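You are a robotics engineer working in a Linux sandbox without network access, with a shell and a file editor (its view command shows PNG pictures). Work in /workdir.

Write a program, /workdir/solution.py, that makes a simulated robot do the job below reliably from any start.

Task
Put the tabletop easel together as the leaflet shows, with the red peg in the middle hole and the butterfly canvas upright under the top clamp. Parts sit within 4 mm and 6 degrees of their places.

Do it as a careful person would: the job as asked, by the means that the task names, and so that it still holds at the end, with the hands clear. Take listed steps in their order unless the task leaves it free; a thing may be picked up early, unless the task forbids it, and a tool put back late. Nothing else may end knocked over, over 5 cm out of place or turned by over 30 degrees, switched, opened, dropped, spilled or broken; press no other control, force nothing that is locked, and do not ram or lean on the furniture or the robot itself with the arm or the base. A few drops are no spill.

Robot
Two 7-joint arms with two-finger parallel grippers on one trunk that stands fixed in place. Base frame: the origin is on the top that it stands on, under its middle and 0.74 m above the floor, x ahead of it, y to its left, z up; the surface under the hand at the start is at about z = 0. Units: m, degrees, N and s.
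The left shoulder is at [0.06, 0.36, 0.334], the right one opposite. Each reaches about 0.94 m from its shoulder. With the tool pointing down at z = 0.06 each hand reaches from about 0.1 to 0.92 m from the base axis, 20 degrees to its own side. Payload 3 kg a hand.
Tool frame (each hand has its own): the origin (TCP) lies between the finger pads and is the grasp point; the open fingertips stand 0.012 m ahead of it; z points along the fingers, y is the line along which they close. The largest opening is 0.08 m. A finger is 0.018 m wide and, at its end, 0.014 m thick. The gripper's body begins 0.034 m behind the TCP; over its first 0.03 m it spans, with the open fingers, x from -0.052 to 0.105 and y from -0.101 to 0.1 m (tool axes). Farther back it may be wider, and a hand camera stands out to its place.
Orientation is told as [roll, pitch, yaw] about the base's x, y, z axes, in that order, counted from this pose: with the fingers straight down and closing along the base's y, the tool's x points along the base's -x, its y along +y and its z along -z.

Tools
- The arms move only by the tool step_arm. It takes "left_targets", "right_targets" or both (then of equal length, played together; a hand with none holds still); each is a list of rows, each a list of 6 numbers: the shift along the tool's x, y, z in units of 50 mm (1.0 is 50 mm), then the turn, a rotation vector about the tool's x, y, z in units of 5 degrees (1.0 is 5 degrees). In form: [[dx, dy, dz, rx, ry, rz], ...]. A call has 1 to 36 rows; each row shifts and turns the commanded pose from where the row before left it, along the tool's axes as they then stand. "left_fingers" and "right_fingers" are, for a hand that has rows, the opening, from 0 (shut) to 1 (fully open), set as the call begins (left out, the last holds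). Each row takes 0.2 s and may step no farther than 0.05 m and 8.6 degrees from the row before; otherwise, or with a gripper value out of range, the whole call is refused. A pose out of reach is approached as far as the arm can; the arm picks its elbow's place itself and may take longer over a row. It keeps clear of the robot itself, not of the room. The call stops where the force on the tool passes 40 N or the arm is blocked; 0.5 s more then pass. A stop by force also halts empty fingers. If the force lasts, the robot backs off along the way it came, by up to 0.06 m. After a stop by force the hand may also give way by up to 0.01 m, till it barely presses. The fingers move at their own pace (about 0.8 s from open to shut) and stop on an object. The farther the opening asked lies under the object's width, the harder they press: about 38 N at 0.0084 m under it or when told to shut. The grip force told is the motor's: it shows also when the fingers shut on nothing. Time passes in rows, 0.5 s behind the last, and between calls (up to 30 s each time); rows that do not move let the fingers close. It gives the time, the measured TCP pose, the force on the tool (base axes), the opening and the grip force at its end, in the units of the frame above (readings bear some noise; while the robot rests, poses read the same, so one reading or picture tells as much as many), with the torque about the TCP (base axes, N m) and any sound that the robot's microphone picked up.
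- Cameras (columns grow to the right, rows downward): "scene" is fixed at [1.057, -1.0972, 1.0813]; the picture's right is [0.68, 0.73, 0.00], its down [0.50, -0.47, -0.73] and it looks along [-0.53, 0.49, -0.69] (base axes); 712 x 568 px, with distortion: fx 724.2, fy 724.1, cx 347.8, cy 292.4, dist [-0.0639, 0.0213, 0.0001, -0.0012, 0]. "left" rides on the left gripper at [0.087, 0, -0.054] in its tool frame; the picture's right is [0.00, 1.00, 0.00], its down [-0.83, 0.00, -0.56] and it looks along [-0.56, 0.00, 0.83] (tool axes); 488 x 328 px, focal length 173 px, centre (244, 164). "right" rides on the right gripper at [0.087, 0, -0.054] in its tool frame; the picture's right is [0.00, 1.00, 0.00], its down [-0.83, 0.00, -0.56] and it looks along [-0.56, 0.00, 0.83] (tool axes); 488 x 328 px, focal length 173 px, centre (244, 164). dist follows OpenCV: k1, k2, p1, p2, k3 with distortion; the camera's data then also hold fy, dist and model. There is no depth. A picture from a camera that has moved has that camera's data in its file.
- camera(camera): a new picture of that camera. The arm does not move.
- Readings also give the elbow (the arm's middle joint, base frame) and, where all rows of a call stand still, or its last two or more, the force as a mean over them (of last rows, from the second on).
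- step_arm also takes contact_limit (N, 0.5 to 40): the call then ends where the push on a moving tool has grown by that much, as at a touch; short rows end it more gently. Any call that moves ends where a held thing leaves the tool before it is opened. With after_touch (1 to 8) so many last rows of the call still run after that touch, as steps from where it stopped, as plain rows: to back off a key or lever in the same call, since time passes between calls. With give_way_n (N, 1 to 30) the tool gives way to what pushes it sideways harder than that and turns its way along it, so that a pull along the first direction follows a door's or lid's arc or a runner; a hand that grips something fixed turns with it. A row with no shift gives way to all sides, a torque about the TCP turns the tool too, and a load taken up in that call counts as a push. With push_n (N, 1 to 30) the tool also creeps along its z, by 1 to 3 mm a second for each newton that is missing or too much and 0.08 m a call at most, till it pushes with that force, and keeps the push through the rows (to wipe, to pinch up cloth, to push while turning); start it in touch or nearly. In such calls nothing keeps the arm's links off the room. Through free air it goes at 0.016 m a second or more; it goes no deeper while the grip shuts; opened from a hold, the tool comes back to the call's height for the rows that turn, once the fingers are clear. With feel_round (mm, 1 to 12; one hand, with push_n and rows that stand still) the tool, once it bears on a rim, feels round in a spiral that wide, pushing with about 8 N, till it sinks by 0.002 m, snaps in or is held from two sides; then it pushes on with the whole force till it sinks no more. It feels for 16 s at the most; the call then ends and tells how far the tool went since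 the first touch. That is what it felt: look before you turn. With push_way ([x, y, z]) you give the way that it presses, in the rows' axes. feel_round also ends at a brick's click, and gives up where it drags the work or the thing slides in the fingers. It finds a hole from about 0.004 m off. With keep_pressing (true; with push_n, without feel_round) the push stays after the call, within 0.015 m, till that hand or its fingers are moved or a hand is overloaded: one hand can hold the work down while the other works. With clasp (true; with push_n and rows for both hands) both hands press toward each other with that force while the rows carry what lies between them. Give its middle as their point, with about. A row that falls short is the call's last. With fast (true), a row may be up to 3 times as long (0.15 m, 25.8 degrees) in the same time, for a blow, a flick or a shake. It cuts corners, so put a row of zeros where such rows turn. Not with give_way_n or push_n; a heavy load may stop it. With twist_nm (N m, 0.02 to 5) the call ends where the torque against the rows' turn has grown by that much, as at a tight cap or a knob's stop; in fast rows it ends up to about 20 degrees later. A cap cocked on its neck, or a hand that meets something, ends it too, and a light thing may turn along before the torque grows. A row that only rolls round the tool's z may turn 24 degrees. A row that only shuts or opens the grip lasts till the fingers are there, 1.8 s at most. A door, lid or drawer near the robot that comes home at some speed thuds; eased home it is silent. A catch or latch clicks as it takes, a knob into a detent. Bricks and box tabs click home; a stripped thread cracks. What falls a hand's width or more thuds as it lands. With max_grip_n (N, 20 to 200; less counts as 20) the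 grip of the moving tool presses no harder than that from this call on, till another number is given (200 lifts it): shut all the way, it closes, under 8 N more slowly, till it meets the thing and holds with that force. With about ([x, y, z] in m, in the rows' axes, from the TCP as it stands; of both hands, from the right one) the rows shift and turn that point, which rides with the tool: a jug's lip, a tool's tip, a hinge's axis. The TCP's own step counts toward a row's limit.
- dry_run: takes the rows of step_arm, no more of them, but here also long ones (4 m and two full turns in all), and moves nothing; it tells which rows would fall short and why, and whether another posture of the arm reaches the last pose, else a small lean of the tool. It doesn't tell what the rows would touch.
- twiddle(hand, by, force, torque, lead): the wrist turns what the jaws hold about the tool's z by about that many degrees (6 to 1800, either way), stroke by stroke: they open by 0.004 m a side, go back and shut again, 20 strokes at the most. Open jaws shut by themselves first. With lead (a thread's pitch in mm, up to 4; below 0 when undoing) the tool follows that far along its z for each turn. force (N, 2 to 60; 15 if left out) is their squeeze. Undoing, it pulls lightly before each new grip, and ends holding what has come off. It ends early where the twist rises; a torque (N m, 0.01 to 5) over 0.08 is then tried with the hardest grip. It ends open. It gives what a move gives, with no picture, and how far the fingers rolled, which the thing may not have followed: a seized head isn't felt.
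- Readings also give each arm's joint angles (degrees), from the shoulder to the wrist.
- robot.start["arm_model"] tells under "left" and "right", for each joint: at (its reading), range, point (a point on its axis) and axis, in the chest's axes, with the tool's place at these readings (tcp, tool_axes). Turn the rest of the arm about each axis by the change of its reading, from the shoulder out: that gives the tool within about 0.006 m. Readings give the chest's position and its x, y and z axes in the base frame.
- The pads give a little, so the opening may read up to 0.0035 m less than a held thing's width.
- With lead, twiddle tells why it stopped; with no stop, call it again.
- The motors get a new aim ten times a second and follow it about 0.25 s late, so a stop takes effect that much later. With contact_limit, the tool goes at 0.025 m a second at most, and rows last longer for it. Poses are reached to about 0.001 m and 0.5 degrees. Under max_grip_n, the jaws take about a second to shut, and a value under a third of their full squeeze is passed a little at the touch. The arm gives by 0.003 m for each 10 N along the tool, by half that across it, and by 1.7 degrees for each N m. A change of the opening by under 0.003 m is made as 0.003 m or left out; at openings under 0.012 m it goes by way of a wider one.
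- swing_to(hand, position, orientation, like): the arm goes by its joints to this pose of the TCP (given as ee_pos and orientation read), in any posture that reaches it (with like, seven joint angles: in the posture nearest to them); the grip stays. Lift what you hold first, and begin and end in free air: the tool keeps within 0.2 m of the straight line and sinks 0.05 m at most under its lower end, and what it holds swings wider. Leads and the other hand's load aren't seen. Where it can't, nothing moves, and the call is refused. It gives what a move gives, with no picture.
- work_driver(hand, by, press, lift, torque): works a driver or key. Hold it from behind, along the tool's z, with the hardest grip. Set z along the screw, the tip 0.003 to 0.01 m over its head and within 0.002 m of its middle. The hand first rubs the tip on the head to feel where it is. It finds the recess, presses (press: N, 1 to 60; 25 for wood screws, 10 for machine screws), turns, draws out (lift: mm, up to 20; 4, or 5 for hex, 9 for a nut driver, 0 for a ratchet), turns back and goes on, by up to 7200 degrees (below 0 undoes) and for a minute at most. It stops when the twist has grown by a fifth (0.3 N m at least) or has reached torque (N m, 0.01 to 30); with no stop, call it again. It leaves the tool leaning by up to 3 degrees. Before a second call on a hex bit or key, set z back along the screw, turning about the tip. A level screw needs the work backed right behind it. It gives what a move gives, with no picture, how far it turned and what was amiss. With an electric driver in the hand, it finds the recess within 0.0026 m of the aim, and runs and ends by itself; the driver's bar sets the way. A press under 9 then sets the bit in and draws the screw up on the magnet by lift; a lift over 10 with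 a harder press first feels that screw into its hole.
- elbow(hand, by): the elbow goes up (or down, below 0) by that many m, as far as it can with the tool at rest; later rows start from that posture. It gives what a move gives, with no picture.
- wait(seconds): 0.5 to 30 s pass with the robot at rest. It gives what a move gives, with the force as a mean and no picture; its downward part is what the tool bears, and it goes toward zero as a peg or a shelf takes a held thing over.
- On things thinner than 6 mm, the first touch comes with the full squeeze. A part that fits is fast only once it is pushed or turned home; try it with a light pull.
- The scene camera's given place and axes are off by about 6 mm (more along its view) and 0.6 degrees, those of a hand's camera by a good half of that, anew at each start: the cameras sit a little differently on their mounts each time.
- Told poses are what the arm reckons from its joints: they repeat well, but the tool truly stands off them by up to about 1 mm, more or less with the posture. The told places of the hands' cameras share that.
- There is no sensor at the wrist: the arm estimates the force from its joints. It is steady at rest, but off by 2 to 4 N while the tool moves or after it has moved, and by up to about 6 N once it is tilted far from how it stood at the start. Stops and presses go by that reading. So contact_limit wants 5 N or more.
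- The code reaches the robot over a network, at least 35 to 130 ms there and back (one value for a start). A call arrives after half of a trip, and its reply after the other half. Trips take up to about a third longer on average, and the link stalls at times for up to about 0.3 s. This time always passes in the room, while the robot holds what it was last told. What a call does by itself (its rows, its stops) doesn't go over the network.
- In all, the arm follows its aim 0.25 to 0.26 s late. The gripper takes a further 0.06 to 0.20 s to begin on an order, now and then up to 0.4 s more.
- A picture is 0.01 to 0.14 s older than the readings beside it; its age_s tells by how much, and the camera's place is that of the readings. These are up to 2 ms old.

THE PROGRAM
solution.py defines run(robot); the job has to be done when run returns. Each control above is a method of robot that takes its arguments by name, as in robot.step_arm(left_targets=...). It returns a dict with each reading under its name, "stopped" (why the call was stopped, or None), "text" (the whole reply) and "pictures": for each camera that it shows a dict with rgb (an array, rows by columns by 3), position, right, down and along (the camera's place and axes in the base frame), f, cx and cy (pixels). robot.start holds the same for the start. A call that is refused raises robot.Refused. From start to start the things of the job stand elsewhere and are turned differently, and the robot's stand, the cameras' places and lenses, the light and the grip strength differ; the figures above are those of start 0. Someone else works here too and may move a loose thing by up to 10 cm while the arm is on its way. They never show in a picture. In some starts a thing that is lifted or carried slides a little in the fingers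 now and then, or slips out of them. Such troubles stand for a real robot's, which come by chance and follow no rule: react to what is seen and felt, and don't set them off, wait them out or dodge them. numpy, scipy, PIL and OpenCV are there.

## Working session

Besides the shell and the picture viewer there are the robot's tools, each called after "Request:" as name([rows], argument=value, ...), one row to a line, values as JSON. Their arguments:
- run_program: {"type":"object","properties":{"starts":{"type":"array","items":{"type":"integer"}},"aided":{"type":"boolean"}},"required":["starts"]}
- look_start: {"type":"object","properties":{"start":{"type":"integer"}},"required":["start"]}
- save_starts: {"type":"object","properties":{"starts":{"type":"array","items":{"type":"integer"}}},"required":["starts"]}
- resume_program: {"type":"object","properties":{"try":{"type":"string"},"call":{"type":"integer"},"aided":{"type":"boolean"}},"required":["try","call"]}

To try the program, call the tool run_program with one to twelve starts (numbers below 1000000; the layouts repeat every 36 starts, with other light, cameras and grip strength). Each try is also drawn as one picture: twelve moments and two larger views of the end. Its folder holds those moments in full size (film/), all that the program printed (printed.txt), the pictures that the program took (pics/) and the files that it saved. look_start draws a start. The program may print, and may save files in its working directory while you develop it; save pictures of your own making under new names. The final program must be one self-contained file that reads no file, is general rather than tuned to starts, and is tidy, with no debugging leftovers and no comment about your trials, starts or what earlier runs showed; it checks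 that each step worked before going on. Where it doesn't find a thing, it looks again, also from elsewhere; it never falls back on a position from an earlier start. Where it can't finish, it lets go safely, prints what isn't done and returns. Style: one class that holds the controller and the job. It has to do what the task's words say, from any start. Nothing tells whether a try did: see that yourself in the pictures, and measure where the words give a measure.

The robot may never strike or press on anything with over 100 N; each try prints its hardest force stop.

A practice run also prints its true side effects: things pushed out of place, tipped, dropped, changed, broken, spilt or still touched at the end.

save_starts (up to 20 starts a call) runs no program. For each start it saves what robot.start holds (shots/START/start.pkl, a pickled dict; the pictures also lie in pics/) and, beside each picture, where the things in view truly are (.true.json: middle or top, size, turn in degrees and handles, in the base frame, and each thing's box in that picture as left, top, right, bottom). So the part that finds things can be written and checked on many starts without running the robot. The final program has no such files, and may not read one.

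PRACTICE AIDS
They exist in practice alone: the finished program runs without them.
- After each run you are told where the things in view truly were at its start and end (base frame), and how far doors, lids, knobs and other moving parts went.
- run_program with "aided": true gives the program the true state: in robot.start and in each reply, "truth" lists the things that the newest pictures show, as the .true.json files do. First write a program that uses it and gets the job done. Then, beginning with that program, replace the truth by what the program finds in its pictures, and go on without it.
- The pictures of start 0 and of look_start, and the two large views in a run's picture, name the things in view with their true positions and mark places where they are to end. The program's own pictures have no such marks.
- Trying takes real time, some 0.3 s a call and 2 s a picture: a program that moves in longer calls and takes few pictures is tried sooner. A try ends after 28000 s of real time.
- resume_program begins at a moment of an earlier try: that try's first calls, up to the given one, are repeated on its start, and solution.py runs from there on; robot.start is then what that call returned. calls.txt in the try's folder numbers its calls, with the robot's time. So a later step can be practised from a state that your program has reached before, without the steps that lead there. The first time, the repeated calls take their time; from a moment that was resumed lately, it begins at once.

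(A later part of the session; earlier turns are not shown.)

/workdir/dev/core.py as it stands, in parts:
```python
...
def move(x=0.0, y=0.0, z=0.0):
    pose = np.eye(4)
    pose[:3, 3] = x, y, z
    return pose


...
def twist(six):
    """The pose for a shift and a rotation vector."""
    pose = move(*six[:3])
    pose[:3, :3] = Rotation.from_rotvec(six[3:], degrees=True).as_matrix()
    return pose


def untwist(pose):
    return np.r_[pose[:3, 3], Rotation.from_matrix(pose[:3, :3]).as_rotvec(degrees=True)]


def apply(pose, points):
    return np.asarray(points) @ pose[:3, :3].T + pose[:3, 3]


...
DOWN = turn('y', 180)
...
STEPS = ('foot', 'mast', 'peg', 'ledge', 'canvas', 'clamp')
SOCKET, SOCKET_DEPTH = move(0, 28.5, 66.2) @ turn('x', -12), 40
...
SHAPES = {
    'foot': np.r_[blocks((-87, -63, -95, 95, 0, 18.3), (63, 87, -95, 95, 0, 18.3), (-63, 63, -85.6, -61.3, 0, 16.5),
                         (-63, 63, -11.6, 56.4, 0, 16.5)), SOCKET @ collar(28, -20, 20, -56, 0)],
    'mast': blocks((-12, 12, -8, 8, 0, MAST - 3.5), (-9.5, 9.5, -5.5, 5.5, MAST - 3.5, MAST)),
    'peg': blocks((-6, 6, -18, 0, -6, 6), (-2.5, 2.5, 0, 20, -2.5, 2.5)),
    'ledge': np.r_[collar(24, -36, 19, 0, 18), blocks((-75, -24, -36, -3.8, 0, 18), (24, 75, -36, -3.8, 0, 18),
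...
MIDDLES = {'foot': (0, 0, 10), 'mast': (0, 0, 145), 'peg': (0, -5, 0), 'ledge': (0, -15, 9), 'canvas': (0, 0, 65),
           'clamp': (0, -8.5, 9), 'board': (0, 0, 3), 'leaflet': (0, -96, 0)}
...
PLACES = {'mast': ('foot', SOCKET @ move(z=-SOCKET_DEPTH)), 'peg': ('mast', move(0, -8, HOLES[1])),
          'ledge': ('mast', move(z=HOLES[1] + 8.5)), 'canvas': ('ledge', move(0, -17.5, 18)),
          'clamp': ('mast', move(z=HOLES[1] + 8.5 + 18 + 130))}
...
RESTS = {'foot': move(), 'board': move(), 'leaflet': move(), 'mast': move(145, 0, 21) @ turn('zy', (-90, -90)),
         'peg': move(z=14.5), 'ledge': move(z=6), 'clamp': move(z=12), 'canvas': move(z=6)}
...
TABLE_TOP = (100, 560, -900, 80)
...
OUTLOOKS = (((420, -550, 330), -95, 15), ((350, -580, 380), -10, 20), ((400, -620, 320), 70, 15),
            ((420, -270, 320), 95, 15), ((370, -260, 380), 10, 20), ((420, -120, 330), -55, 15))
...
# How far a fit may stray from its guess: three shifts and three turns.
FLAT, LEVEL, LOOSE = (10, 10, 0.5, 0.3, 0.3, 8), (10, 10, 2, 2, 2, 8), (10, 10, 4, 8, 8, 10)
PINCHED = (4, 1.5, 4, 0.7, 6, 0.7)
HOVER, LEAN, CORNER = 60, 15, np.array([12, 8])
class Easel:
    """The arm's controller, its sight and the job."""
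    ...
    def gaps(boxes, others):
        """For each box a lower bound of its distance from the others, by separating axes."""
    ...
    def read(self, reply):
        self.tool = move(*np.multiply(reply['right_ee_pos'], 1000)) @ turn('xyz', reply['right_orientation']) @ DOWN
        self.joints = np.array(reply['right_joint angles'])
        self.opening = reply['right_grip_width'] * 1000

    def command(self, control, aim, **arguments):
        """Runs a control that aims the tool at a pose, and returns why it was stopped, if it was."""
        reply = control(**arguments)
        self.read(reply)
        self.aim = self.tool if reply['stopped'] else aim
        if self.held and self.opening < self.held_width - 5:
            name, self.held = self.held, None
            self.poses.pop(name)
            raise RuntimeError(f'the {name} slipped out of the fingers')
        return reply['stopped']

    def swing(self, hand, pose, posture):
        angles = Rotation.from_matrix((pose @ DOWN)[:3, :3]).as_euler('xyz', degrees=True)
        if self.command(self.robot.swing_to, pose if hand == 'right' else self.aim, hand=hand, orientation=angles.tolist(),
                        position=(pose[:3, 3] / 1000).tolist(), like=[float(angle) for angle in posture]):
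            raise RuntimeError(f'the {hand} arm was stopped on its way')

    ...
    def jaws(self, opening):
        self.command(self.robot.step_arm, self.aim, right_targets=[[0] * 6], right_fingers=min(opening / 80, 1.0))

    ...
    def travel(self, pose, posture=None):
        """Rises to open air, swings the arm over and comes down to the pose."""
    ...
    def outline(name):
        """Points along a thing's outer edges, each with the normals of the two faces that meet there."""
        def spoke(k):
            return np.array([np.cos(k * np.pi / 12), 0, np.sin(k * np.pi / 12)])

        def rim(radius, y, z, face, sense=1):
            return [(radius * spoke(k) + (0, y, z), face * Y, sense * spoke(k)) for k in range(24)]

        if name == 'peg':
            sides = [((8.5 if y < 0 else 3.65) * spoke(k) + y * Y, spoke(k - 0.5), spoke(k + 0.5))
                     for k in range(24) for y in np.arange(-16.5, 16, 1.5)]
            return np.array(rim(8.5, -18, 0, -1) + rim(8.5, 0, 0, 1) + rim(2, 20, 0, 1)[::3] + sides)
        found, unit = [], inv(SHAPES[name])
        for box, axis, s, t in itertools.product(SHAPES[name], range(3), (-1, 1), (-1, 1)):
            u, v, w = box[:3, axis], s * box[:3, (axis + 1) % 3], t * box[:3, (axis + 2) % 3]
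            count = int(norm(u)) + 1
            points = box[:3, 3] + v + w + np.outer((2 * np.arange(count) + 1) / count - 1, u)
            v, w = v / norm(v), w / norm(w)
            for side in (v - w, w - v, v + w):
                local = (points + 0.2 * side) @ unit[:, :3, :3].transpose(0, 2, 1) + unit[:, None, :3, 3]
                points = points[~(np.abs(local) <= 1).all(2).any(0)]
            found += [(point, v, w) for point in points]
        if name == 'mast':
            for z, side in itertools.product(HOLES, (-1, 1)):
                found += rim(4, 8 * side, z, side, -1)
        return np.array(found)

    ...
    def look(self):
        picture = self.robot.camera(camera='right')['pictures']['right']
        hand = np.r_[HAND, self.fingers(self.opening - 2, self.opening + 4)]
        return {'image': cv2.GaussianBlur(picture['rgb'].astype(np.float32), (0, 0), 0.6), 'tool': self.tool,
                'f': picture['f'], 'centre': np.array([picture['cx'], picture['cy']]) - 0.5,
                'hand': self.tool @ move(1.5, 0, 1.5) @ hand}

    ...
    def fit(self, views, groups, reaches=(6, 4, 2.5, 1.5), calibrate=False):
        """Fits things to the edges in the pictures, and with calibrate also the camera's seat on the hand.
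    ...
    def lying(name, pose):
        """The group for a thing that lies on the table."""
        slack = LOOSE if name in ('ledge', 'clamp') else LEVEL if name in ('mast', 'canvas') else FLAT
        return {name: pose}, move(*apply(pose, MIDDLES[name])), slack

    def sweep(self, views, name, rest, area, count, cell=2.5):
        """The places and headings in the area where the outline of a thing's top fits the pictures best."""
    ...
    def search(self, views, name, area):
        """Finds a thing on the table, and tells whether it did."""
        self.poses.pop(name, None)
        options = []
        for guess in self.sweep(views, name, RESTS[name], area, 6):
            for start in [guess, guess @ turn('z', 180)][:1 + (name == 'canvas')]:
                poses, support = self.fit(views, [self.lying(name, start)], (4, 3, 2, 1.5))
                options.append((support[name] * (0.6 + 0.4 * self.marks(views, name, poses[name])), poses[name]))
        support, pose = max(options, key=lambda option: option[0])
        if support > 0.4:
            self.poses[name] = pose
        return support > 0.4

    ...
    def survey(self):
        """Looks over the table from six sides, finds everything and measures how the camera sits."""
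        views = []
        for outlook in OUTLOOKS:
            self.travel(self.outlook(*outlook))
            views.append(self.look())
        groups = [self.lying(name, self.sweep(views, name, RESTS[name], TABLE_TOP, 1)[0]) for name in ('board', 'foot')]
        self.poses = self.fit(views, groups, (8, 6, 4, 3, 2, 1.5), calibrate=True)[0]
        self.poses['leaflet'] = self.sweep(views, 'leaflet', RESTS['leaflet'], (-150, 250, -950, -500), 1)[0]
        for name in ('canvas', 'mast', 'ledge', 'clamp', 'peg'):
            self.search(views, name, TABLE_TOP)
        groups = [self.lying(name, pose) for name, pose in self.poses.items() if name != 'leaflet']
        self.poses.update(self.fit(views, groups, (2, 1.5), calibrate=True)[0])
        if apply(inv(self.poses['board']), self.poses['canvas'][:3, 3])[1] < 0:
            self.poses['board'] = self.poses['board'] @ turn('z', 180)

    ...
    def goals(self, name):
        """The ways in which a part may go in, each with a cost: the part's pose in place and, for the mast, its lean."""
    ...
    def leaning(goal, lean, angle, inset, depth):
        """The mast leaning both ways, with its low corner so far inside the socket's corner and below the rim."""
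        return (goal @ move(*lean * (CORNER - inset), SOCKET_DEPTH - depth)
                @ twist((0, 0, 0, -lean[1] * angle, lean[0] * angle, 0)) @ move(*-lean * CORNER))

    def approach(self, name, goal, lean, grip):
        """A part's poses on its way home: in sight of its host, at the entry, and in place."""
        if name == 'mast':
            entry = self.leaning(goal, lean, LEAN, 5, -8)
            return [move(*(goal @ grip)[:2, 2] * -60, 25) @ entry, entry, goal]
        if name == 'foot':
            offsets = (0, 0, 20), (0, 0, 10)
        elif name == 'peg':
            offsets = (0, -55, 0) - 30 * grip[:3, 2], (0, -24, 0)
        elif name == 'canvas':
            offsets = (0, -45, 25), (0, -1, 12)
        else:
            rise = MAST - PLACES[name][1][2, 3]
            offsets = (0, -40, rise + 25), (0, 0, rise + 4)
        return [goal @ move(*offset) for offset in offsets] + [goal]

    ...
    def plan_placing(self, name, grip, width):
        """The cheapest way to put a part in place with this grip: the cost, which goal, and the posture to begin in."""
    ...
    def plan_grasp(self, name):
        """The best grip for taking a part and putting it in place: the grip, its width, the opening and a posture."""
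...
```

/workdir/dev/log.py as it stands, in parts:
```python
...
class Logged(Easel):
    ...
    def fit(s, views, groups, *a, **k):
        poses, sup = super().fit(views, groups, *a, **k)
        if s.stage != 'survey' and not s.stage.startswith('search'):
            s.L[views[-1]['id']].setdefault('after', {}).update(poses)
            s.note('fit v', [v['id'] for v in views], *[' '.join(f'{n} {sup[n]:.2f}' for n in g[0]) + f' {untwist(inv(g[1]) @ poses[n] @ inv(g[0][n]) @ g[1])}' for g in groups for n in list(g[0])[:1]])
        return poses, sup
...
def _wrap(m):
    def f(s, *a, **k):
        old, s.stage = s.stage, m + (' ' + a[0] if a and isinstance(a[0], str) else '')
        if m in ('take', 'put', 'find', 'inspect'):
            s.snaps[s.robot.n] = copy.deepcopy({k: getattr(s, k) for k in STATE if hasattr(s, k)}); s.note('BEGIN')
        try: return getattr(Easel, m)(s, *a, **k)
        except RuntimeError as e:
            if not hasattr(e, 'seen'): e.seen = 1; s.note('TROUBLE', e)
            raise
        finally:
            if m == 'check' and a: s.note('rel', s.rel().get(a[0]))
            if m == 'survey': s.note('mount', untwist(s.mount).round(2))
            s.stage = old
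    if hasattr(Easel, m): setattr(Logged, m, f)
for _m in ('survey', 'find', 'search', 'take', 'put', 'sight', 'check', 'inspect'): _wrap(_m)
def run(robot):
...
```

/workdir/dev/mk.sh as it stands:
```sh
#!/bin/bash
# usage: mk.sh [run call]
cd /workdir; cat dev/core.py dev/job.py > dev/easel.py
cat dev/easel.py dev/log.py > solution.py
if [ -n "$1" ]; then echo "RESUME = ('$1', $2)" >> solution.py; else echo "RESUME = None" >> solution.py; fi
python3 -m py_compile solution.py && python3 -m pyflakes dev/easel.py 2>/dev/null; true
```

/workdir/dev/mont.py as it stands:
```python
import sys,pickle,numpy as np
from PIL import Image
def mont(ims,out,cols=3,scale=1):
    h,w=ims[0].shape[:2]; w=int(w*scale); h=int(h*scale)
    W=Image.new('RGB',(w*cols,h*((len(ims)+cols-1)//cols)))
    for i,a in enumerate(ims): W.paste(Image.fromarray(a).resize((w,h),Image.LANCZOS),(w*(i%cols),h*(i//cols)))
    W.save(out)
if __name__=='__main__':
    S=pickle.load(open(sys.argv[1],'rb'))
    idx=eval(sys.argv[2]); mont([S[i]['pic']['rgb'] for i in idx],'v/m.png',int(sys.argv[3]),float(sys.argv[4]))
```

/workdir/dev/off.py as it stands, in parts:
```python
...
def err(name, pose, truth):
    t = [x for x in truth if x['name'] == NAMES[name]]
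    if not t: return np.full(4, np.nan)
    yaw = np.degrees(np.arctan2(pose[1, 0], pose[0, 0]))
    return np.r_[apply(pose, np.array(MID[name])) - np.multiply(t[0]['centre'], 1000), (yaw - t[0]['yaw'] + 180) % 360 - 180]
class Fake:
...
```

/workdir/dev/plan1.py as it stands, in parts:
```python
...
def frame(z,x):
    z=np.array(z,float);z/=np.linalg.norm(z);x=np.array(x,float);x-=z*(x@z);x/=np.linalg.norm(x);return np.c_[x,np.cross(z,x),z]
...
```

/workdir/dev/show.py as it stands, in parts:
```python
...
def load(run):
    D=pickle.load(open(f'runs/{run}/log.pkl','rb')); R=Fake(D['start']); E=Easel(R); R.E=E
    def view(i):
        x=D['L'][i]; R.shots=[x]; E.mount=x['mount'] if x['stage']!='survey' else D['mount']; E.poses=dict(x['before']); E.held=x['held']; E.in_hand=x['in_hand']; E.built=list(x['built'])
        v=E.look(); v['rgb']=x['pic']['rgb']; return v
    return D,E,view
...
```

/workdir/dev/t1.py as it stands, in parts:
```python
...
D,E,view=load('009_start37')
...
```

```bash
cd /workdir; grep "slide\|STOP" runs/014_start39/notes.txt | cut -c1-120 | sed -n '1,26p;70,80p'
```

```text
[87 start] slide err [ 0.6  0.   0.1 -0.2 -0.1 -0.1] F [1.5, 0.0, -2.1] w 16.3 q [-15  15 -13 131 -39  76  60] 
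[89 start] slide err [ 0.7 -0.  -0.1  0.1 -0.   0.1] F [2.4, -1.3, -1.2] w 16.3 q [-18  15 -15 138 -43  68  61] 
[90 start] slide err [-0.2 -0.2  0.7  0.1 -0.   0.1] F [-0.7, 0.7, -2.1] w 16.3 q [-18  16 -16 136 -44  67  60] 
[91 start] slide err [ 0.2 -0.1  0.2  0.1 -0.   0.1] F [0.7, 1.5, -0.4] w 16.3 q [-18  17 -16 136 -44  67  60] 
[92 start] slide err [ 1.1 -0.  -0.7  0.2 -0.   0.1] F [1.1, 3.8, 2.5] w 16.3 q [-19  20 -17 133 -44  66  59] 
[94 start] slide err [ 0.3  0.1 -0.1  0.1 -0.   0.1] F [0.4, -0.3, -2.6] w 16.3 q [-18  16 -16 136 -44  67  60] 
[95 start] slide err [ 0.9  0.3  0.6  0.1 -0.   0.1] F [1.3, -2.6, -3.2] w 16.3 q [-15  14 -13 131 -39  75  58] 
[97 start] slide err [-0.1 -0.6  0.5  0.3  0.2  0.2] F [1.2, -2.0, -0.6] w 16.3 q [-17  15 -16 138 -43  67  61] 
[98 start] slide err [0.  0.1 0.3 0.3 0.2 0.2] F [0.2, 0.4, -1.7] w 16.3 q [-18  17 -16 136 -44  67  60] 
[99 start] slide err [ 0.6 -0.3  0.7  0.2  0.3  0.2] F [0.6, 2.9, -2.7] w 16.3 q [-18  17 -16 136 -44  67  60] 
[100 start] slide err [ 1.2 -1.7 -2.1  0.4  0.1  0.3] F [-0.5, 5.8, 7.0] w 16.3 q [-18  18 -17 135 -44  67  60] 
[102 start] slide err [ 0.2 -0.4  0.5  0.1  0.1 -0.2] F [2.0, -2.3, -1.3] w 16.3 q [-18  16 -16 136 -44  67  60] 
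[103 start] slide err [ 0.5  0.3  0.6  0.1  0.1 -0.2] F [0.8, 0.0, -1.8] w 16.3 q [-14  14 -14 131 -39  75  58] 
[105 start] slide err [ 0.   0.2  0.5 -0.   0.3  0. ] F [2.5, 0.7, -1.0] w 16.3 q [-17  16 -16 138 -43  67  61] 
[106 start] slide err [-0.   0.2 -0.1 -0.   0.3  0. ] F [-0.6, -0.4, -1.0] w 16.3 q [-17  17 -17 136 -44  66  60] 
[107 start] slide err [ 0.  -0.1  0.4 -0.   0.4 -0.1] F [1.7, 0.4, -1.9] w 16.3 q [-18  17 -17 136 -44  66  60] 
[108 start] slide err [-0.2 -0.9 -0.5  0.1  0.2  0.2] F [2.4, 1.9, 0.9] w 16.3 q [-18  18 -17 135 -44  66  59] 
[110 start] slide err [-0.6  0.1  0.6 -0.   0.3  0. ] F [1.5, -2.4, -0.4] w 16.3 q [-17  17 -17 136 -44  66  60] 
[111 start] slide err [-0.2 -0.1  0.3  0.1  0.3  0. ] F [-0.2, -1.3, -2.6] w 16.3 q [-14  14 -14 131 -39  75  58] 
[113 start] slide err [-0.5 -0.6 -0.1  0.1  0.1 -0.1] F [2.4, -0.6, -1.4] w 16.3 q [-16  15 -17 138 -44  67  60] 
[114 start] slide err [-0.9 -0.5  0.3  0.1  0.1 -0.1] F [1.9, 1.4, -0.6] w 16.3 q [-17  16 -17 136 -44  66  60] 
[115 start] slide err [-1.3 -0.3 -0.3 -0.   0.1 -0.2] F [0.1, 1.9, -1.5] w 16.3 q [-17  17 -17 136 -44  66  59] 
[116 start] slide err [-1.1 -0.8 -0.   0.1  0.1 -0.1] F [2.1, 2.1, -1.6] w 16.3 q [-18  18 -18 135 -44  66  59] 
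[118 start] slide err [-1.6 -0.6  0.2  0.1  0.1 -0.1] F [1.3, -2.0, -1.0] w 16.3 q [-17  17 -17 136 -44  66  60] 
[119 start] slide err [-1.6 -0.4  0.6  0.1  0.1 -0.1] F [0.3, -0.4, -1.2] w 16.3 q [-14  14 -15 131 -39  75  57] 
[121 start] slide err [-2.2 -0.8  0.4 -0.  -0.   0. ] F [0.9, 0.0, -2.7] w 16.3 q [-16  15 -17 137 -44  66  60] 
[179 start] slide err [-4.3 -1.2 -0.   0.   0.   0.2] F [-0.7, 3.4, 1.0] w 16.3 q [-20  20 -17 131 -43  67  56] 
[180 start] slide err [-5.4 -1.6 -0.4 -0.1 -0.2  0.3] F [2.1, 4.5, 0.1] w 16.3 q [-21  23 -18 128 -43  66  55] 
[182 start] slide err [-6.6 -1.  -0.1 -0.1  0.   0.2] F [1.5, -0.9, -2.8] w 16.3 q [-20  19 -17 132 -43  67  56] 
```

```bash
cd /workdir; grep "^\[\(6[4-9]\|70\|71\|8[0-9]\|9[0-3]\|18[6-9]\|19[0-3]\) " runs/012_start38/notes.txt | cut -c1-150; python3 - <<'EOF'
import pickle,numpy as np
D=pickle.load(open('runs/012_start38/log.pkl','rb')); last={}
for i,x in enumerate(D['L']):
    for t in x['truth']:
        n=t['name']; c=np.array(t['centre'])*1000
        if n in('top clamp','easel mast','easel parts board') and (n not in last or np.abs(c-last[n]).max()>.5): print(i,x['stage'],n,c,t['yaw'],t.get('tilt')); last[n]=c
EOF
python3 dev/show.py 012_start38 "[18,19,48,49]" 2 1.3
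```

```text
[66 take mast] slide err [ 0.3 -0.3 -0.6 -0.1 -0.   0.2] F [1.9, -1.3, 1.2] w 45.9 q [ 45  26  12 127 -29  78 -11] 
[67 take mast] fit v [17] mast 0.79 [ 1.2  0.8  1.5 -0.5 -1.  -0.2]
[67 take mast] fit v [17] mast 0.79 [ 0.2  0.   0.1 -0.1 -1.4  0. ]
[68 take mast] slide err [ 0.2 -0.4  0.4  0.1 -0.2  0.2] F [1.8, -1.2, 1.5] w 45.9 q [ 46  31  11 125 -31  75  -7] 
[69 take mast] fit v [18] mast 0.78 [ 0.6  0.6 -0.3 -0.9 -1.7  0.1]
[69 take mast] fit v [17, 18] mast 0.79 [ 0.2 -0.3  0.4  0.3 -3.4 -0. ]
[70 take mast] STOP row 7 : the force on the tool changed by as much as  [1.5, -1.1, 2.2] w 45.9 0.1 at [328. -83.  24.] t 86.4
[70 take mast] slide err [-0.2 -0.3 -0.3  0.1  0.2 -0.2] F [1.5, -1.1, 2.2] w 45.9 q [ 48  35  10 124 -34  73  -1] STOPPED
[70 take mast] TROUBLE the fingers met something on their way to the mast
[70 start] PROBE entry
[81 take mast] BEGIN
[81 take mast] grip [  0.   2. 276. 105. 105. -36.] 24 36 [ 47.  26.  10. 127. -27.  77. -15.]
[86 take mast] slide err [ 0.4 -0.2  0.1 -0.2  0.   0.1] F [1.2, -1.2, 0.4] w 35.9 q [ 44  26  13 127 -28  78 -14] 
[87 take mast] fit v [22] mast 0.82 [ 1.5  0.3  1.7 -1.  -1.  -0.1]
[87 take mast] fit v [22] mast 0.83 [ 0.1 -0.6 -0.4 -0.  -1.1  0. ]
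[88 take mast] slide err [ 0.4 -0.3 -0.4 -0.2 -0.3 -0.1] F [0.7, -0.6, 0.4] w 35.9 q [ 47  32  10 125 -30  75 -10] 
[89 take mast] fit v [23] mast 0.82 [ 0.6  1.9  1.2 -0.3 -0.9  0.1]
[89 take mast] fit v [22, 23] mast 0.78 [ 0.1 -0.6  0.2  0.4 -2.6 -0.1]
[90 take mast] slide err [ 0.2 -0.3 -0.2 -0.2  0.2 -0.2] F [1.9, -1.7, 0.3] w 35.9 q [ 48  35   9 124 -32  73  -6] 
[91 take mast] fit v [24] mast 0.80 [ 0.2  0.6  0.7 -0.5 -0.4 -0. ]
[91 take mast] fit v [22, 23, 24] mast 0.81 [ 0.3 -0.4 -0.3  0.5 -2.7  0. ]
[93 take mast] slide err [ 0.3 -0.3  0.6 -0.2  0.  -0.2] F [1.9, -1.2, -1.0] w 23.7 q [ 47  26  10 128 -30  78  -9] 
[93 put mast] BEGIN
[192 take clamp] fit v [47] clamp 0.14 [ 2.2 -1.9  0.  -1.2  2.   0.3]
[192 take clamp] TROUBLE the clamp is not where it was
[192 start] PROBE entry
0 survey easel mast [ 324. -215.   21.] 178.0 90
0 survey top clamp [ 432. -161.   19.] 105.0 10
2 survey easel parts board [ 339. -215.   10.] 88.0 0
20 find mast easel mast [ 321. -214.   21.] 179.0 90
20 find mast top clamp [ 431. -161.   19.] 106.0 9
20 find mast easel parts board [ 336. -214.   10.] 89.0 0
25 sight mast easel mast [ 422. -757.  244.] -169.0 15
26 put mast easel mast [ 414. -714.  219.] -168.0 15
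27 check mast easel mast [ 387. -742.  169.] -170.0 13
33 put peg easel mast [ 386. -742.  169.] -170.0 13
40 check ledge easel mast [ 387. -742.  169.] -170.0 13
54 sight clamp top clamp [ 387. -734.  349.] -170.0 13
55 put clamp top clamp [ 391. -769.  319.] -170.0 13
56 check clamp top clamp [ 387. -745.  217.] -170.0 13
```

View /workdir/v/m.png

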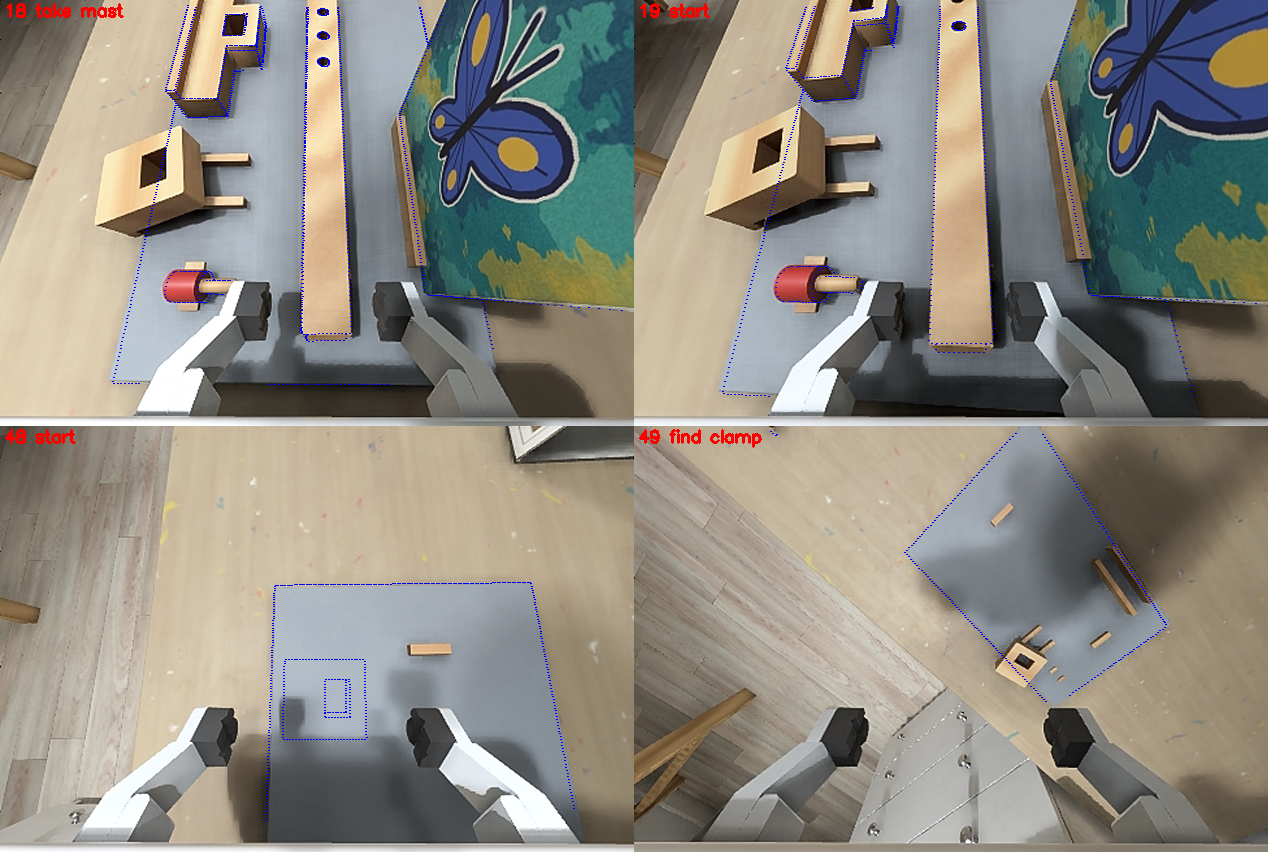

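```bash
cd /workdir; python3 - <<'EOF'
import re
s=open('dev/core.py').read()
def rep(a,b,n=1):
    global s
    assert s.count(a)>=1,a
    s=s.replace(a,b) if n==0 else s.replace(a,b,n)
rep("self.aim = self.tool if reply['stopped'] else aim","self.aim = self.tool if reply['stopped'] else aim @ twist(0.3 * untwist(inv(aim) @ self.tool))")
rep("FLAT, LEVEL, LOOSE = (10, 10, 0.5, 0.3, 0.3, 8), (10, 10, 2, 2, 2, 8), (10, 10, 4, 8, 8, 10)\nPINCHED = (4, 1.5, 4, 0.7, 6, 0.7)",
    "FLAT, LEVEL, LOOSE = (10, 10, 1, 0.2, 0.2, 8), (10, 10, 2, 2, 2, 8), (10, 10, 4, 8, 8, 10)\nGRIPPED, SLIPPED = (1, 1, 1, 0.5, 1, 0.5), (4, 1, 4, 1, 6, 1)")
rep("LEVEL if name in ('mast', 'canvas') else FLAT","LEVEL if name == 'canvas' else FLAT")
rep("rim(8.5, -18, 0, -1)","rim(8.5, -17, 0, -1)")
rep("rim(2, 20, 0, 1)[::3]","rim(2.6, 20, 0, 1)[::3]")
rep("""        options = []
        for guess in self.sweep(views, name, RESTS[name], area, 6):""","""        options, others = [(0, None)], np.concatenate([pose @ SHAPES[other] for other, pose in self.poses.items()])
        for guess in self.sweep(views, name, RESTS[name], area, 8):""")
rep("""                options.append((support[name] * (0.6""","""                if self.gaps(poses[name] @ SHAPES[name], others).min() > -5:
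                    options.append((support[name] * (0.6""")
rep("offsets = (0, -55, 0) - 30 * grip[:3, 2], (0, -24, 0)","offsets = (0, -26, 0) - 65 * grip[:3, 2], (0, -32, 0)")
open('dev/core.py','w').write(s)
EOF
cat > dev/job.py <<'EOF'
    # ---- Keeping track

    def find(self, name, near):
        """Looks for a thing from above, first round a place and then over the whole table."""
        self.poses.pop(name, None)
        views = []
        close = [((np.clip(near[0], 350, 480), near[1] + side * 50, 330), -side * 45, 15) for side in (-1, 1)]
        for outlooks in (close, OUTLOOKS):
            for outlook in outlooks:
                self.travel(self.outlook(*outlook))
                views.append(self.look())
            if self.search(views, name, TABLE_TOP):
                return
        raise RuntimeError(f'the {name} is not to be found')

    def measure_load(self, view):
        """Measures how the held part sits in the fingers, where it may have slid."""
        name, options = self.held, []
        slides = [(x, 0, z, 0, pitch, 0) for x, z, pitch in np.r_[[(0, 0, 0)], np.diag((5, 5, 6)), -np.diag((5, 5, 6))]]
        for bonus, slack, slide in [(0.08, GRIPPED, np.zeros(6))] + [(0, SLIPPED, slide) for slide in slides]:
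            poses, support = self.fit([view], [({name: self.tool @ twist(slide) @ self.in_hand}, self.tool, slack)])
            options.append((support[name] + bonus, poses[name]))
        self.probe(f'load {np.round([o[0] for o in options], 2).tolist()}')
        self.poses[name] = max(options, key=lambda option: option[0])[1]
        self.probe(f'slid {untwist(inv(self.tool) @ self.poses[name] @ inv(self.in_hand))}')
        self.in_hand = inv(self.tool) @ self.poses[name]

    def measure_easel(self, views):
        """Measures where the easel stands and how its mast leans, and tells whether it is still about there."""
        easel = {part: self.poses[part] for part in self.built}
        poses, support = self.fit(views, [(easel, easel['foot'], (4, 4, 0.5, 0.1, 0.1, 2))])
        if max(support['foot'], support.get('mast', 0) - 0.2) < 0.35:
            return False
        self.poses.update(poses)
        if 'mast' in easel:
            upper = {part: poses[part] for part in self.built[1:]}
            self.poses.update(self.fit(views, [(upper, poses['foot'] @ SOCKET @ move(z=-20), (0.5, 0.5, 1, 1, 1, 1))], (4, 2.5, 1.5))[0])
        return True

    def misplacement(self, name):
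        """How far a part is from its place on its host, as a share of what is allowed."""
        host, place = PLACES[name]
        off = inv(self.poses[host] @ place) @ self.poses[name]
        axis = 1 if name == 'peg' else 2
        angle = np.degrees(np.arccos(min(off[axis, axis], 1))) if name in ('peg', 'mast') else norm(untwist(off)[3:])
        return max(norm(apply(off, MIDDLES[name]) - MIDDLES[name]) / 4, angle / 6)

    # ---- The job

    def take(self, name):
        """Grips a part and lifts it, looking again on the way down in case it has been moved."""
        grip, width, opening, posture = self.plan_grasp(name)
        self.jaws(opening)
        self.travel(move(z=HOVER) @ self.poses[name] @ grip, posture)
        views, group = [], self.lying(name, self.poses[name])
        for rise in (25, 0, None):
            views.append(self.look())
            poses, support = self.fit(views[-1:], [self.lying(name, self.poses[name])])
            shift = norm(apply(poses[name], MIDDLES[name]) - apply(self.poses[name], MIDDLES[name]))
            if support[name] < 0.33 or shift > (4 if len(views) > 1 else 8):
                self.poses.pop(name)
                raise RuntimeError(f'the {name} is not where it was')
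            self.poses.update(self.fit(views, [group])[0])
            if rise is not None and self.slide(move(z=rise) @ self.poses[name] @ grip, 4, touch=7):
                raise RuntimeError(f'the fingers met something on their way to the {name}')
        self.jaws(0)
        if not -4.5 < self.opening - width < 2:
            raise RuntimeError(f'the fingers did not close on the {name}')
        off = untwist(inv(self.poses[name] @ grip) @ views[-1]['tool']) * (1, 0, 1, 0, 1, 0)
        self.held, self.held_width, self.in_hand = name, self.opening, inv(grip @ twist(off))
        if self.slide(move(z=20 if name == 'foot' else HOVER) @ self.aim, 10):
            raise RuntimeError(f'the {name} does not come free')

    def carry(self, pose, step, touch=None, about=(0, 0, 0)):
        """Moves the held part to a pose, and tells whether it was stopped."""
        return self.slide(pose @ inv(self.in_hand), step, touch, apply(self.in_hand, about))

    def held_point(self, frame, point=(0, 0, 0)):
        """Where a point of the held part is in a frame."""
        return apply(inv(frame) @ self.tool @ self.in_hand, point)

    def lower(self, goal, heights, leeway=3):
        """Lowers the held part along its axis through heights over its goal, and tells whether it came down all the way."""
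        for height, step in heights:
            for _ in range(3):
                stopped = self.carry(goal @ move(z=height), step, 5)
                self.probe(f'lower {height} {self.held_point(goal)} {stopped}')
                if stopped and self.held_point(goal)[2] < leeway:
                    return True
                if not stopped:
                    break
            else:
                return False
        return True

    def tip_in(self, goal, lean):
        """Sets the leaning mast's low corner into the socket, draws it into the socket's corner and rights it there."""
        corner, inset = (*lean * CORNER, 0), (5, 7.5, 3)[self.setbacks % 3]
        self.carry(self.leaning(goal, lean, LEAN, inset, 10), 1.5, 5)
        depth = SOCKET_DEPTH - self.held_point(goal, corner)[2] - 0.3
        self.probe(f'depth {depth:.1f}')
        self.carry(self.leaning(goal, lean, LEAN, inset - 9, depth), 1.5)
        self.carry(self.leaning(goal, lean, 0, inset - 9, depth), 8, about=corner)
        return (not self.carry(self.leaning(goal, lean, 0, inset - 8, depth + 10), 1.5, 6)
                and self.lower(self.leaning(goal, lean, 0, inset - 6.5, SOCKET_DEPTH), ((6, 4), (-6, 1.5)), 5))

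    def plug_in(self, goal):
        """Pushes the peg in. The easel gives way to a peg that misses the hole, so it has to be seen to stay put."""
        spiral = 0.6 * np.sqrt(self.setbacks) * np.exp(2.4j * self.setbacks)
        goal = move(*self.poses['mast'][:3, :3] @ (spiral.imag, 0, -0.5 - spiral.real)) @ goal
        easel = {part: self.poses[part] for part in self.built}
        self.carry(goal @ move(y=-24), 2)
        self.probe(f"tip {self.held_point(easel['mast'] @ PLACES['peg'][1], (0, 20, 0))}")
        for short in (11, 0.5):
            self.carry(goal @ move(y=-short), 1.5, 7)
            poses, support = self.fit([self.look()], [(easel, goal, (6, 6, 6, 4, 4, 4))], (8, 6, 4, 2.5, 1.5))
            tip = self.held_point(poses['mast'] @ PLACES['peg'][1], (0, 20, 0))
            self.probe(f'tip {tip}')
            if support['foot'] < 0.35 or tip[1] < 20 - short - 3.5:
                return False
        return True

    def put(self, name):
        """Brings the held part to its place, and lets go only once it is there."""
        cost, index, posture = self.plan_placing(name, inv(self.in_hand), self.held_width)
        if np.isinf(cost):
            raise RuntimeError(f'the {name} cannot reach its place as it is held')
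        self.travel(self.approach(name, *self.goals(name)[index][1:], inv(self.in_hand))[0] @ inv(self.in_hand), posture)
        view = self.look()
        self.measure_load(view)
        if self.built and not self.measure_easel([view]):
            raise RuntimeError('the easel is not where it was')
        _, goal, lean = self.goals(name)[index]
        entry = self.approach(name, goal, lean, inv(self.in_hand))[1]
        if self.carry(entry, 10, 8):
            raise RuntimeError(f'the {name} met something on its way')
        rise = (inv(goal) @ entry)[2, 3]
        if name == 'mast':
            seated = self.tip_in(goal, lean)
        elif name == 'peg':
            seated = self.plug_in(goal)
        elif name == 'foot':
            seated = self.lower(goal, [(-3, 1.5)], rise)
        else:
            seated = self.lower(goal, [(rise - 12, 1.5), (5, 5), (-2.5, 1.5)][2 * (name == 'canvas'):])
        if not seated:
            axis = -goal[:3, 1] if name == 'peg' else goal[:3, 2]
            self.slide(move(*axis * (axis @ (entry - self.tool @ self.in_hand)[:3, 3] + 5)) @ self.aim, 4)
            raise RuntimeError(f'the {name} did not go into its place')
        self.poses[name] = self.tool @ self.in_hand
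        self.let_go()
        self.check(name, goal)

    def let_go(self):
        self.held = None
        self.jaws(self.opening + 14)
        self.slide(self.aim @ move(z=-HOVER), 10)

    def check(self, name, goal):
        """Looks whether the part just put down sits in its place."""
        view = self.look()
        if self.built:
            self.measure_easel([view])
        poses, support = self.fit([view], [({name: self.poses[name]}, self.poses[name], FLAT if name == 'foot' else (3, 3, 3, 1, 1, 1))])
        self.poses.update(poses)
        self.built.append(name)
        if name != 'foot':
            self.probe(f'misplacement {self.misplacement(name):.2f}')

    def probe(self, text):
        pass

    def prepare(self):
        self.swing('left', move(550, 170, 550) @ DOWN, (22, 0, 0, 85, 0, 95, 22))
        self.survey()

    def build(self):
        for name in STEPS[len(self.built):]:
            for self.setbacks in range(7):
                try:
                    if name not in self.poses:
                        self.find(name, self.tool[:3, 3])
                    if not self.held:
                        self.take(name)
                    self.put(name)
                    break
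                except RuntimeError as trouble:
                    print(trouble)
                    self.probe('entry')
                    if 'not to be found' in str(trouble) or 'cannot' in str(trouble):
                        return
                    if not self.held:
                        self.poses.pop(name, None)
                        self.jaws(self.opening + 10)
                        self.slide(move(z=HOVER) @ self.aim)
            else:
                return

    def run(self):
        self.prepare()
        self.build()


def run(robot):
    Easel(robot).run()
EOF
python3 - <<'EOF'
s=open('/workdir/dev/log.py').read()
s=s.replace("not s.stage.startswith('search'):","not s.stage.startswith('search') and not s.stage.startswith('measure_load'):")
s=s.replace("'put', 'sight', 'check'","'put', 'measure_load', 'check'")
s=s.replace("            if m == 'check' and a:","            if m == 'measure_load' and s.held: s.L[-1].setdefault('after', {})[s.held] = s.poses[s.held]\n            if m == 'check' and a:")
open('/workdir/dev/log.py','w').write(s)
EOF
dev/mk.sh; cat > dev/t4.py <<'EOF'
from show import *
import glob
def resurvey(D):
    R=Fake(D['start'],(D.get('shots') or D['L'])[:6]); E=Easel(R); R.E=E; E.travel=lambda *a,**k:None; E.survey(); del E.travel
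    return E,sum([x['truth'] or [] for x in (D.get('shots') or D['L'])[:6]],[])
if __name__=='__main__':
    for p in sys.argv[1:]:
        t=time.time(); E,truth=resurvey(pickle.load(open(p,'rb')))
        print(p[9:16],round(time.time()-t,1),*[f'{n[:3]}{err(n,T,truth).round().astype(int) if np.isfinite(err(n,T,truth)).all() else ""}' for n,T in E.poses.items()])
EOF
python3 dev/t4.py runs/012_start3*/log.pkl runs/007_start4[0-3]/survey.pkl 2>&1 | tail; python3 -c "
import pickle
D=pickle.load(open('runs/012_start39/log.pkl','rb'))
print({t['name']:t['size'] for x in D['L'][:6] for t in x['truth']})"
```

```text
start38 5.0 boa[-1  1  0  0] foo[-1  1 -1  0] lea[-2 -2  0  0] can[-2  1  0  0] mas[-2  0 -1  0] led[-1  0  1  0] cla[-1 -1  1  0] peg[-1  0  0  0]
start39 5.2 boa[-1  0  0  0] foo[ 0 -1 -1  0] lea[  7 148   0   0] can[0 0 0 0] mas[0 0 1 0] led[0 0 0 0] cla[1 0 2 0] peg[ 0  0  0 -1]
start40 5.4 boa[-1  1  0  0] foo[ 0  0 -1  0] lea can[-1  1  0  0] mas[0 1 1 0] led[0 1 1 0] cla[ 0  0  3 -1] peg[0 1 0 2]
start41 5.1 boa[-1  0  0  0] foo[-1  0  1  0] lea can[-2  0  0  0] mas[-1  0  1  0] led[0 0 1 0] cla[-1  0  2  0] peg[-1  0  1 -3]
start42 5.1 boa[1 0 0 0] foo[0 0 0 0] lea[-4  3  0  0] can[-1  1  0  1] mas[0 0 0 0] led[0 0 1 0] cla[0 1 1 0] peg[ 0  1  0 -1]
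start43 5.5 boa[ 0  1  0 -1] foo[-1  0  0  0] lea[-5  1  0  0] can[-1  1  0  0] mas[0 0 1 0] led[0 0 1 0] cla[0 0 2 0] peg[ 0  0 -3  1]
{'easel foot': [0.174, 0.19, 0.07], 'easel mast': [0.024, 0.016, 0.29], 'ledge peg': [0.017, 0.017, 0.038], 'canvas ledge': [0.15, 0.055, 0.025], 'butterfly canvas': [0.13, 0.017, 0.13], 'top clamp': [0.052, 0.055, 0.025], 'easel leaflet': [0.42, 0.193, 0.265], 'easel parts board': [0.34, 0.21, 0.02]}
```

```bash
cd /workdir; python3 - <<'EOF'
s=open('dev/core.py').read()
a="        self.poses['leaflet'] = self.sweep(views, 'leaflet', RESTS['leaflet'], (-150, 250, -950, -500), 1)[0]\n"
assert a in s
s=s.replace(a,"""        # Only the leaflet's lower edge is matched, which may be off lengthwise: so it is taken to be longer.
        self.poses['leaflet'] = self.sweep(views, 'leaflet', RESTS['leaflet'], (-150, 250, -950, -500), 1)[0] @ np.diag([1.7, 1, 1, 1])
""")
open('dev/core.py','w').write(s)
EOF
dev/mk.sh
```

```text
(no output)
```

Request:
run_program(starts=[40,41,42,43], aided=true)

```text
start 40: the program ran to its end; ended at 242 s after 179 calls; force stops 0; side effects: easel peg is still touched; picture: runs/015_start40/film.png
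truly, at the start (base frame, m): easel foot middle [0.279, -0.574, 0.035], turned 27.0 degrees; easel mast middle [0.292, -0.161, 0.021], turned -177.0 degrees; ledge peg middle [0.355, -0.038, 0.015], turned 93.0 degrees; canvas ledge middle [0.415, -0.31, 0.019], turned -49.0 degrees; butterfly canvas middle [0.224, -0.104, 0.071], turned 93.0 degrees; top clamp middle [0.41, -0.131, 0.017], turned 42.0 degrees; easel parts board middle [0.307, -0.16, 0.01], turned 93.0 degrees
truly, at the end (base frame, m): easel foot middle [0.359, -0.711, 0.035], turned -176.0 degrees; easel mast middle [0.363, -0.762, 0.169], turned -176.0 degrees; ledge peg middle [0.364, -0.706, 0.135], turned -162.0 degrees; canvas ledge middle [0.415, -0.31, 0.019], turned -49.0 degrees; butterfly canvas middle [0.224, -0.104, 0.071], turned 93.0 degrees; top clamp middle [0.41, -0.131, 0.017], turned 42.0 degrees; easel leaflet middle [-0.01, -0.709, 0.133], turned 89.0 degrees
the peg is not where it was
the peg is not where it was
the peg did not go into its place
the peg did not go into its place
the peg did not go into its place
the peg did not go into its place
the peg did not go into its place
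built 2 cpu 16

start 41: the program ran to its end; ended at 158 s after 125 calls; force stops 0; side effects: easel peg is still touched; picture: runs/015_start41/film.png
truly, at the start (base frame, m): easel foot middle [0.241, -0.554, 0.035], turned -130.0 degrees; easel mast middle [0.238, -0.21, 0.021], turned -177.0 degrees; ledge peg middle [0.301, -0.087, 0.015], turned 93.0 degrees; canvas ledge middle [0.326, -0.309, 0.019], turned -74.0 degrees; butterfly canvas middle [0.17, -0.153, 0.071], turned 93.0 degrees; top clamp middle [0.358, -0.158, 0.015], turned -149.0 degrees; easel parts board middle [0.253, -0.209, 0.01], turned 93.0 degrees
truly, at the end (base frame, m): easel foot middle [0.3, -0.704, 0.035], turned -173.0 degrees; easel mast middle [0.307, -0.755, 0.169], turned -173.0 degrees; ledge peg middle [0.329, -0.678, 0.173], turned -158.0 degrees; canvas ledge middle [0.326, -0.309, 0.019], turned -74.0 degrees; butterfly canvas middle [0.17, -0.153, 0.071], turned 93.0 degrees; top clamp middle [0.358, -0.158, 0.015], turned -149.0 degrees; easel leaflet middle [-0.039, -0.742, 0.133], turned 93.0 degrees
the foot is not where it was
the peg did not go into its place
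the peg did not go into its place
the easel is not where it was
the easel is not where it was
the easel is not where it was
the easel is not where it was
the easel is not where it was
built 2 cpu 12

start 42: the program ran to its end; ended at 179 s after 138 calls; force stops 0; side effects: easel peg is still touched; picture: runs/015_start42/film.png
truly, at the start (base frame, m): easel foot middle [0.333, -0.565, 0.035], turned -136.0 degrees; easel mast middle [0.309, -0.209, 0.021], turned 175.0 degrees; ledge peg middle [0.388, -0.095, 0.015], turned 85.0 degrees; canvas ledge middle [0.409, -0.312, 0.019], turned 145.0 degrees; butterfly canvas middle [0.249, -0.144, 0.071], turned 85.0 degrees; top clamp middle [0.408, -0.2, 0.019], turned 86.0 degrees; easel leaflet middle [0.054, -0.682, 0.133], turned 85.0 degrees; easel parts board middle [0.324, -0.21, 0.01], turned 85.0 degrees
truly, at the end (base frame, m): easel foot middle [0.367, -0.7, 0.035], turned -169.0 degrees; easel mast middle [0.377, -0.751, 0.169], turned -169.0 degrees; ledge peg middle [0.369, -0.694, 0.129], turned -160.0 degrees; canvas ledge middle [0.409, -0.312, 0.019], turned 145.0 degrees; butterfly canvas middle [0.249, -0.144, 0.071], turned 85.0 degrees; top clamp middle [0.408, -0.2, 0.019], turned 86.0 degrees; easel leaflet middle [0.037, -0.677, 0.133], turned 89.0 degrees
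the peg is not where it was
the peg did not go into its place
the easel is not where it was
the easel is not where it was
the easel is not where it was
the peg did not go into its place
the peg did not go into its place
built 2 cpu 11

start 43: the program ran to its end; ended at 213 s after 159 calls; force stops 0; side effects: easel peg is still touched; picture: runs/015_start43/film.png
truly, at the start (base frame, m): easel foot middle [0.274, -0.624, 0.035], turned -105.0 degrees; easel mast middle [0.338, -0.248, 0.021], turned 178.0 degrees; ledge peg middle [0.412, -0.131, 0.015], turned 88.0 degrees; canvas ledge middle [0.443, -0.314, 0.019], turned -159.0 degrees; butterfly canvas middle [0.276, -0.186, 0.071], turned 88.0 degrees; top clamp middle [0.436, -0.208, 0.019], turned 69.0 degrees; easel parts board middle [0.353, -0.249, 0.01], turned 88.0 degrees
truly, at the end (base frame, m): easel foot middle [0.409, -0.715, 0.035], turned -177.0 degrees; easel mast middle [0.411, -0.767, 0.169], turned -177.0 degrees; ledge peg middle [0.412, -0.705, 0.13], turned -165.0 degrees; canvas ledge middle [0.443, -0.315, 0.019], turned -159.0 degrees; butterfly canvas middle [0.276, -0.186, 0.071], turned 87.0 degrees; top clamp middle [0.436, -0.209, 0.019], turned 69.0 degrees; easel leaflet middle [0.035, -0.741, 0.133], turned 93.0 degrees
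the fingers did not close on the peg
the peg did not go into its place
the peg did not go into its place
the peg did not go into its place
the peg did not go into its place
the peg did not go into its place
the peg did not go into its place
built 2 cpu 12
```

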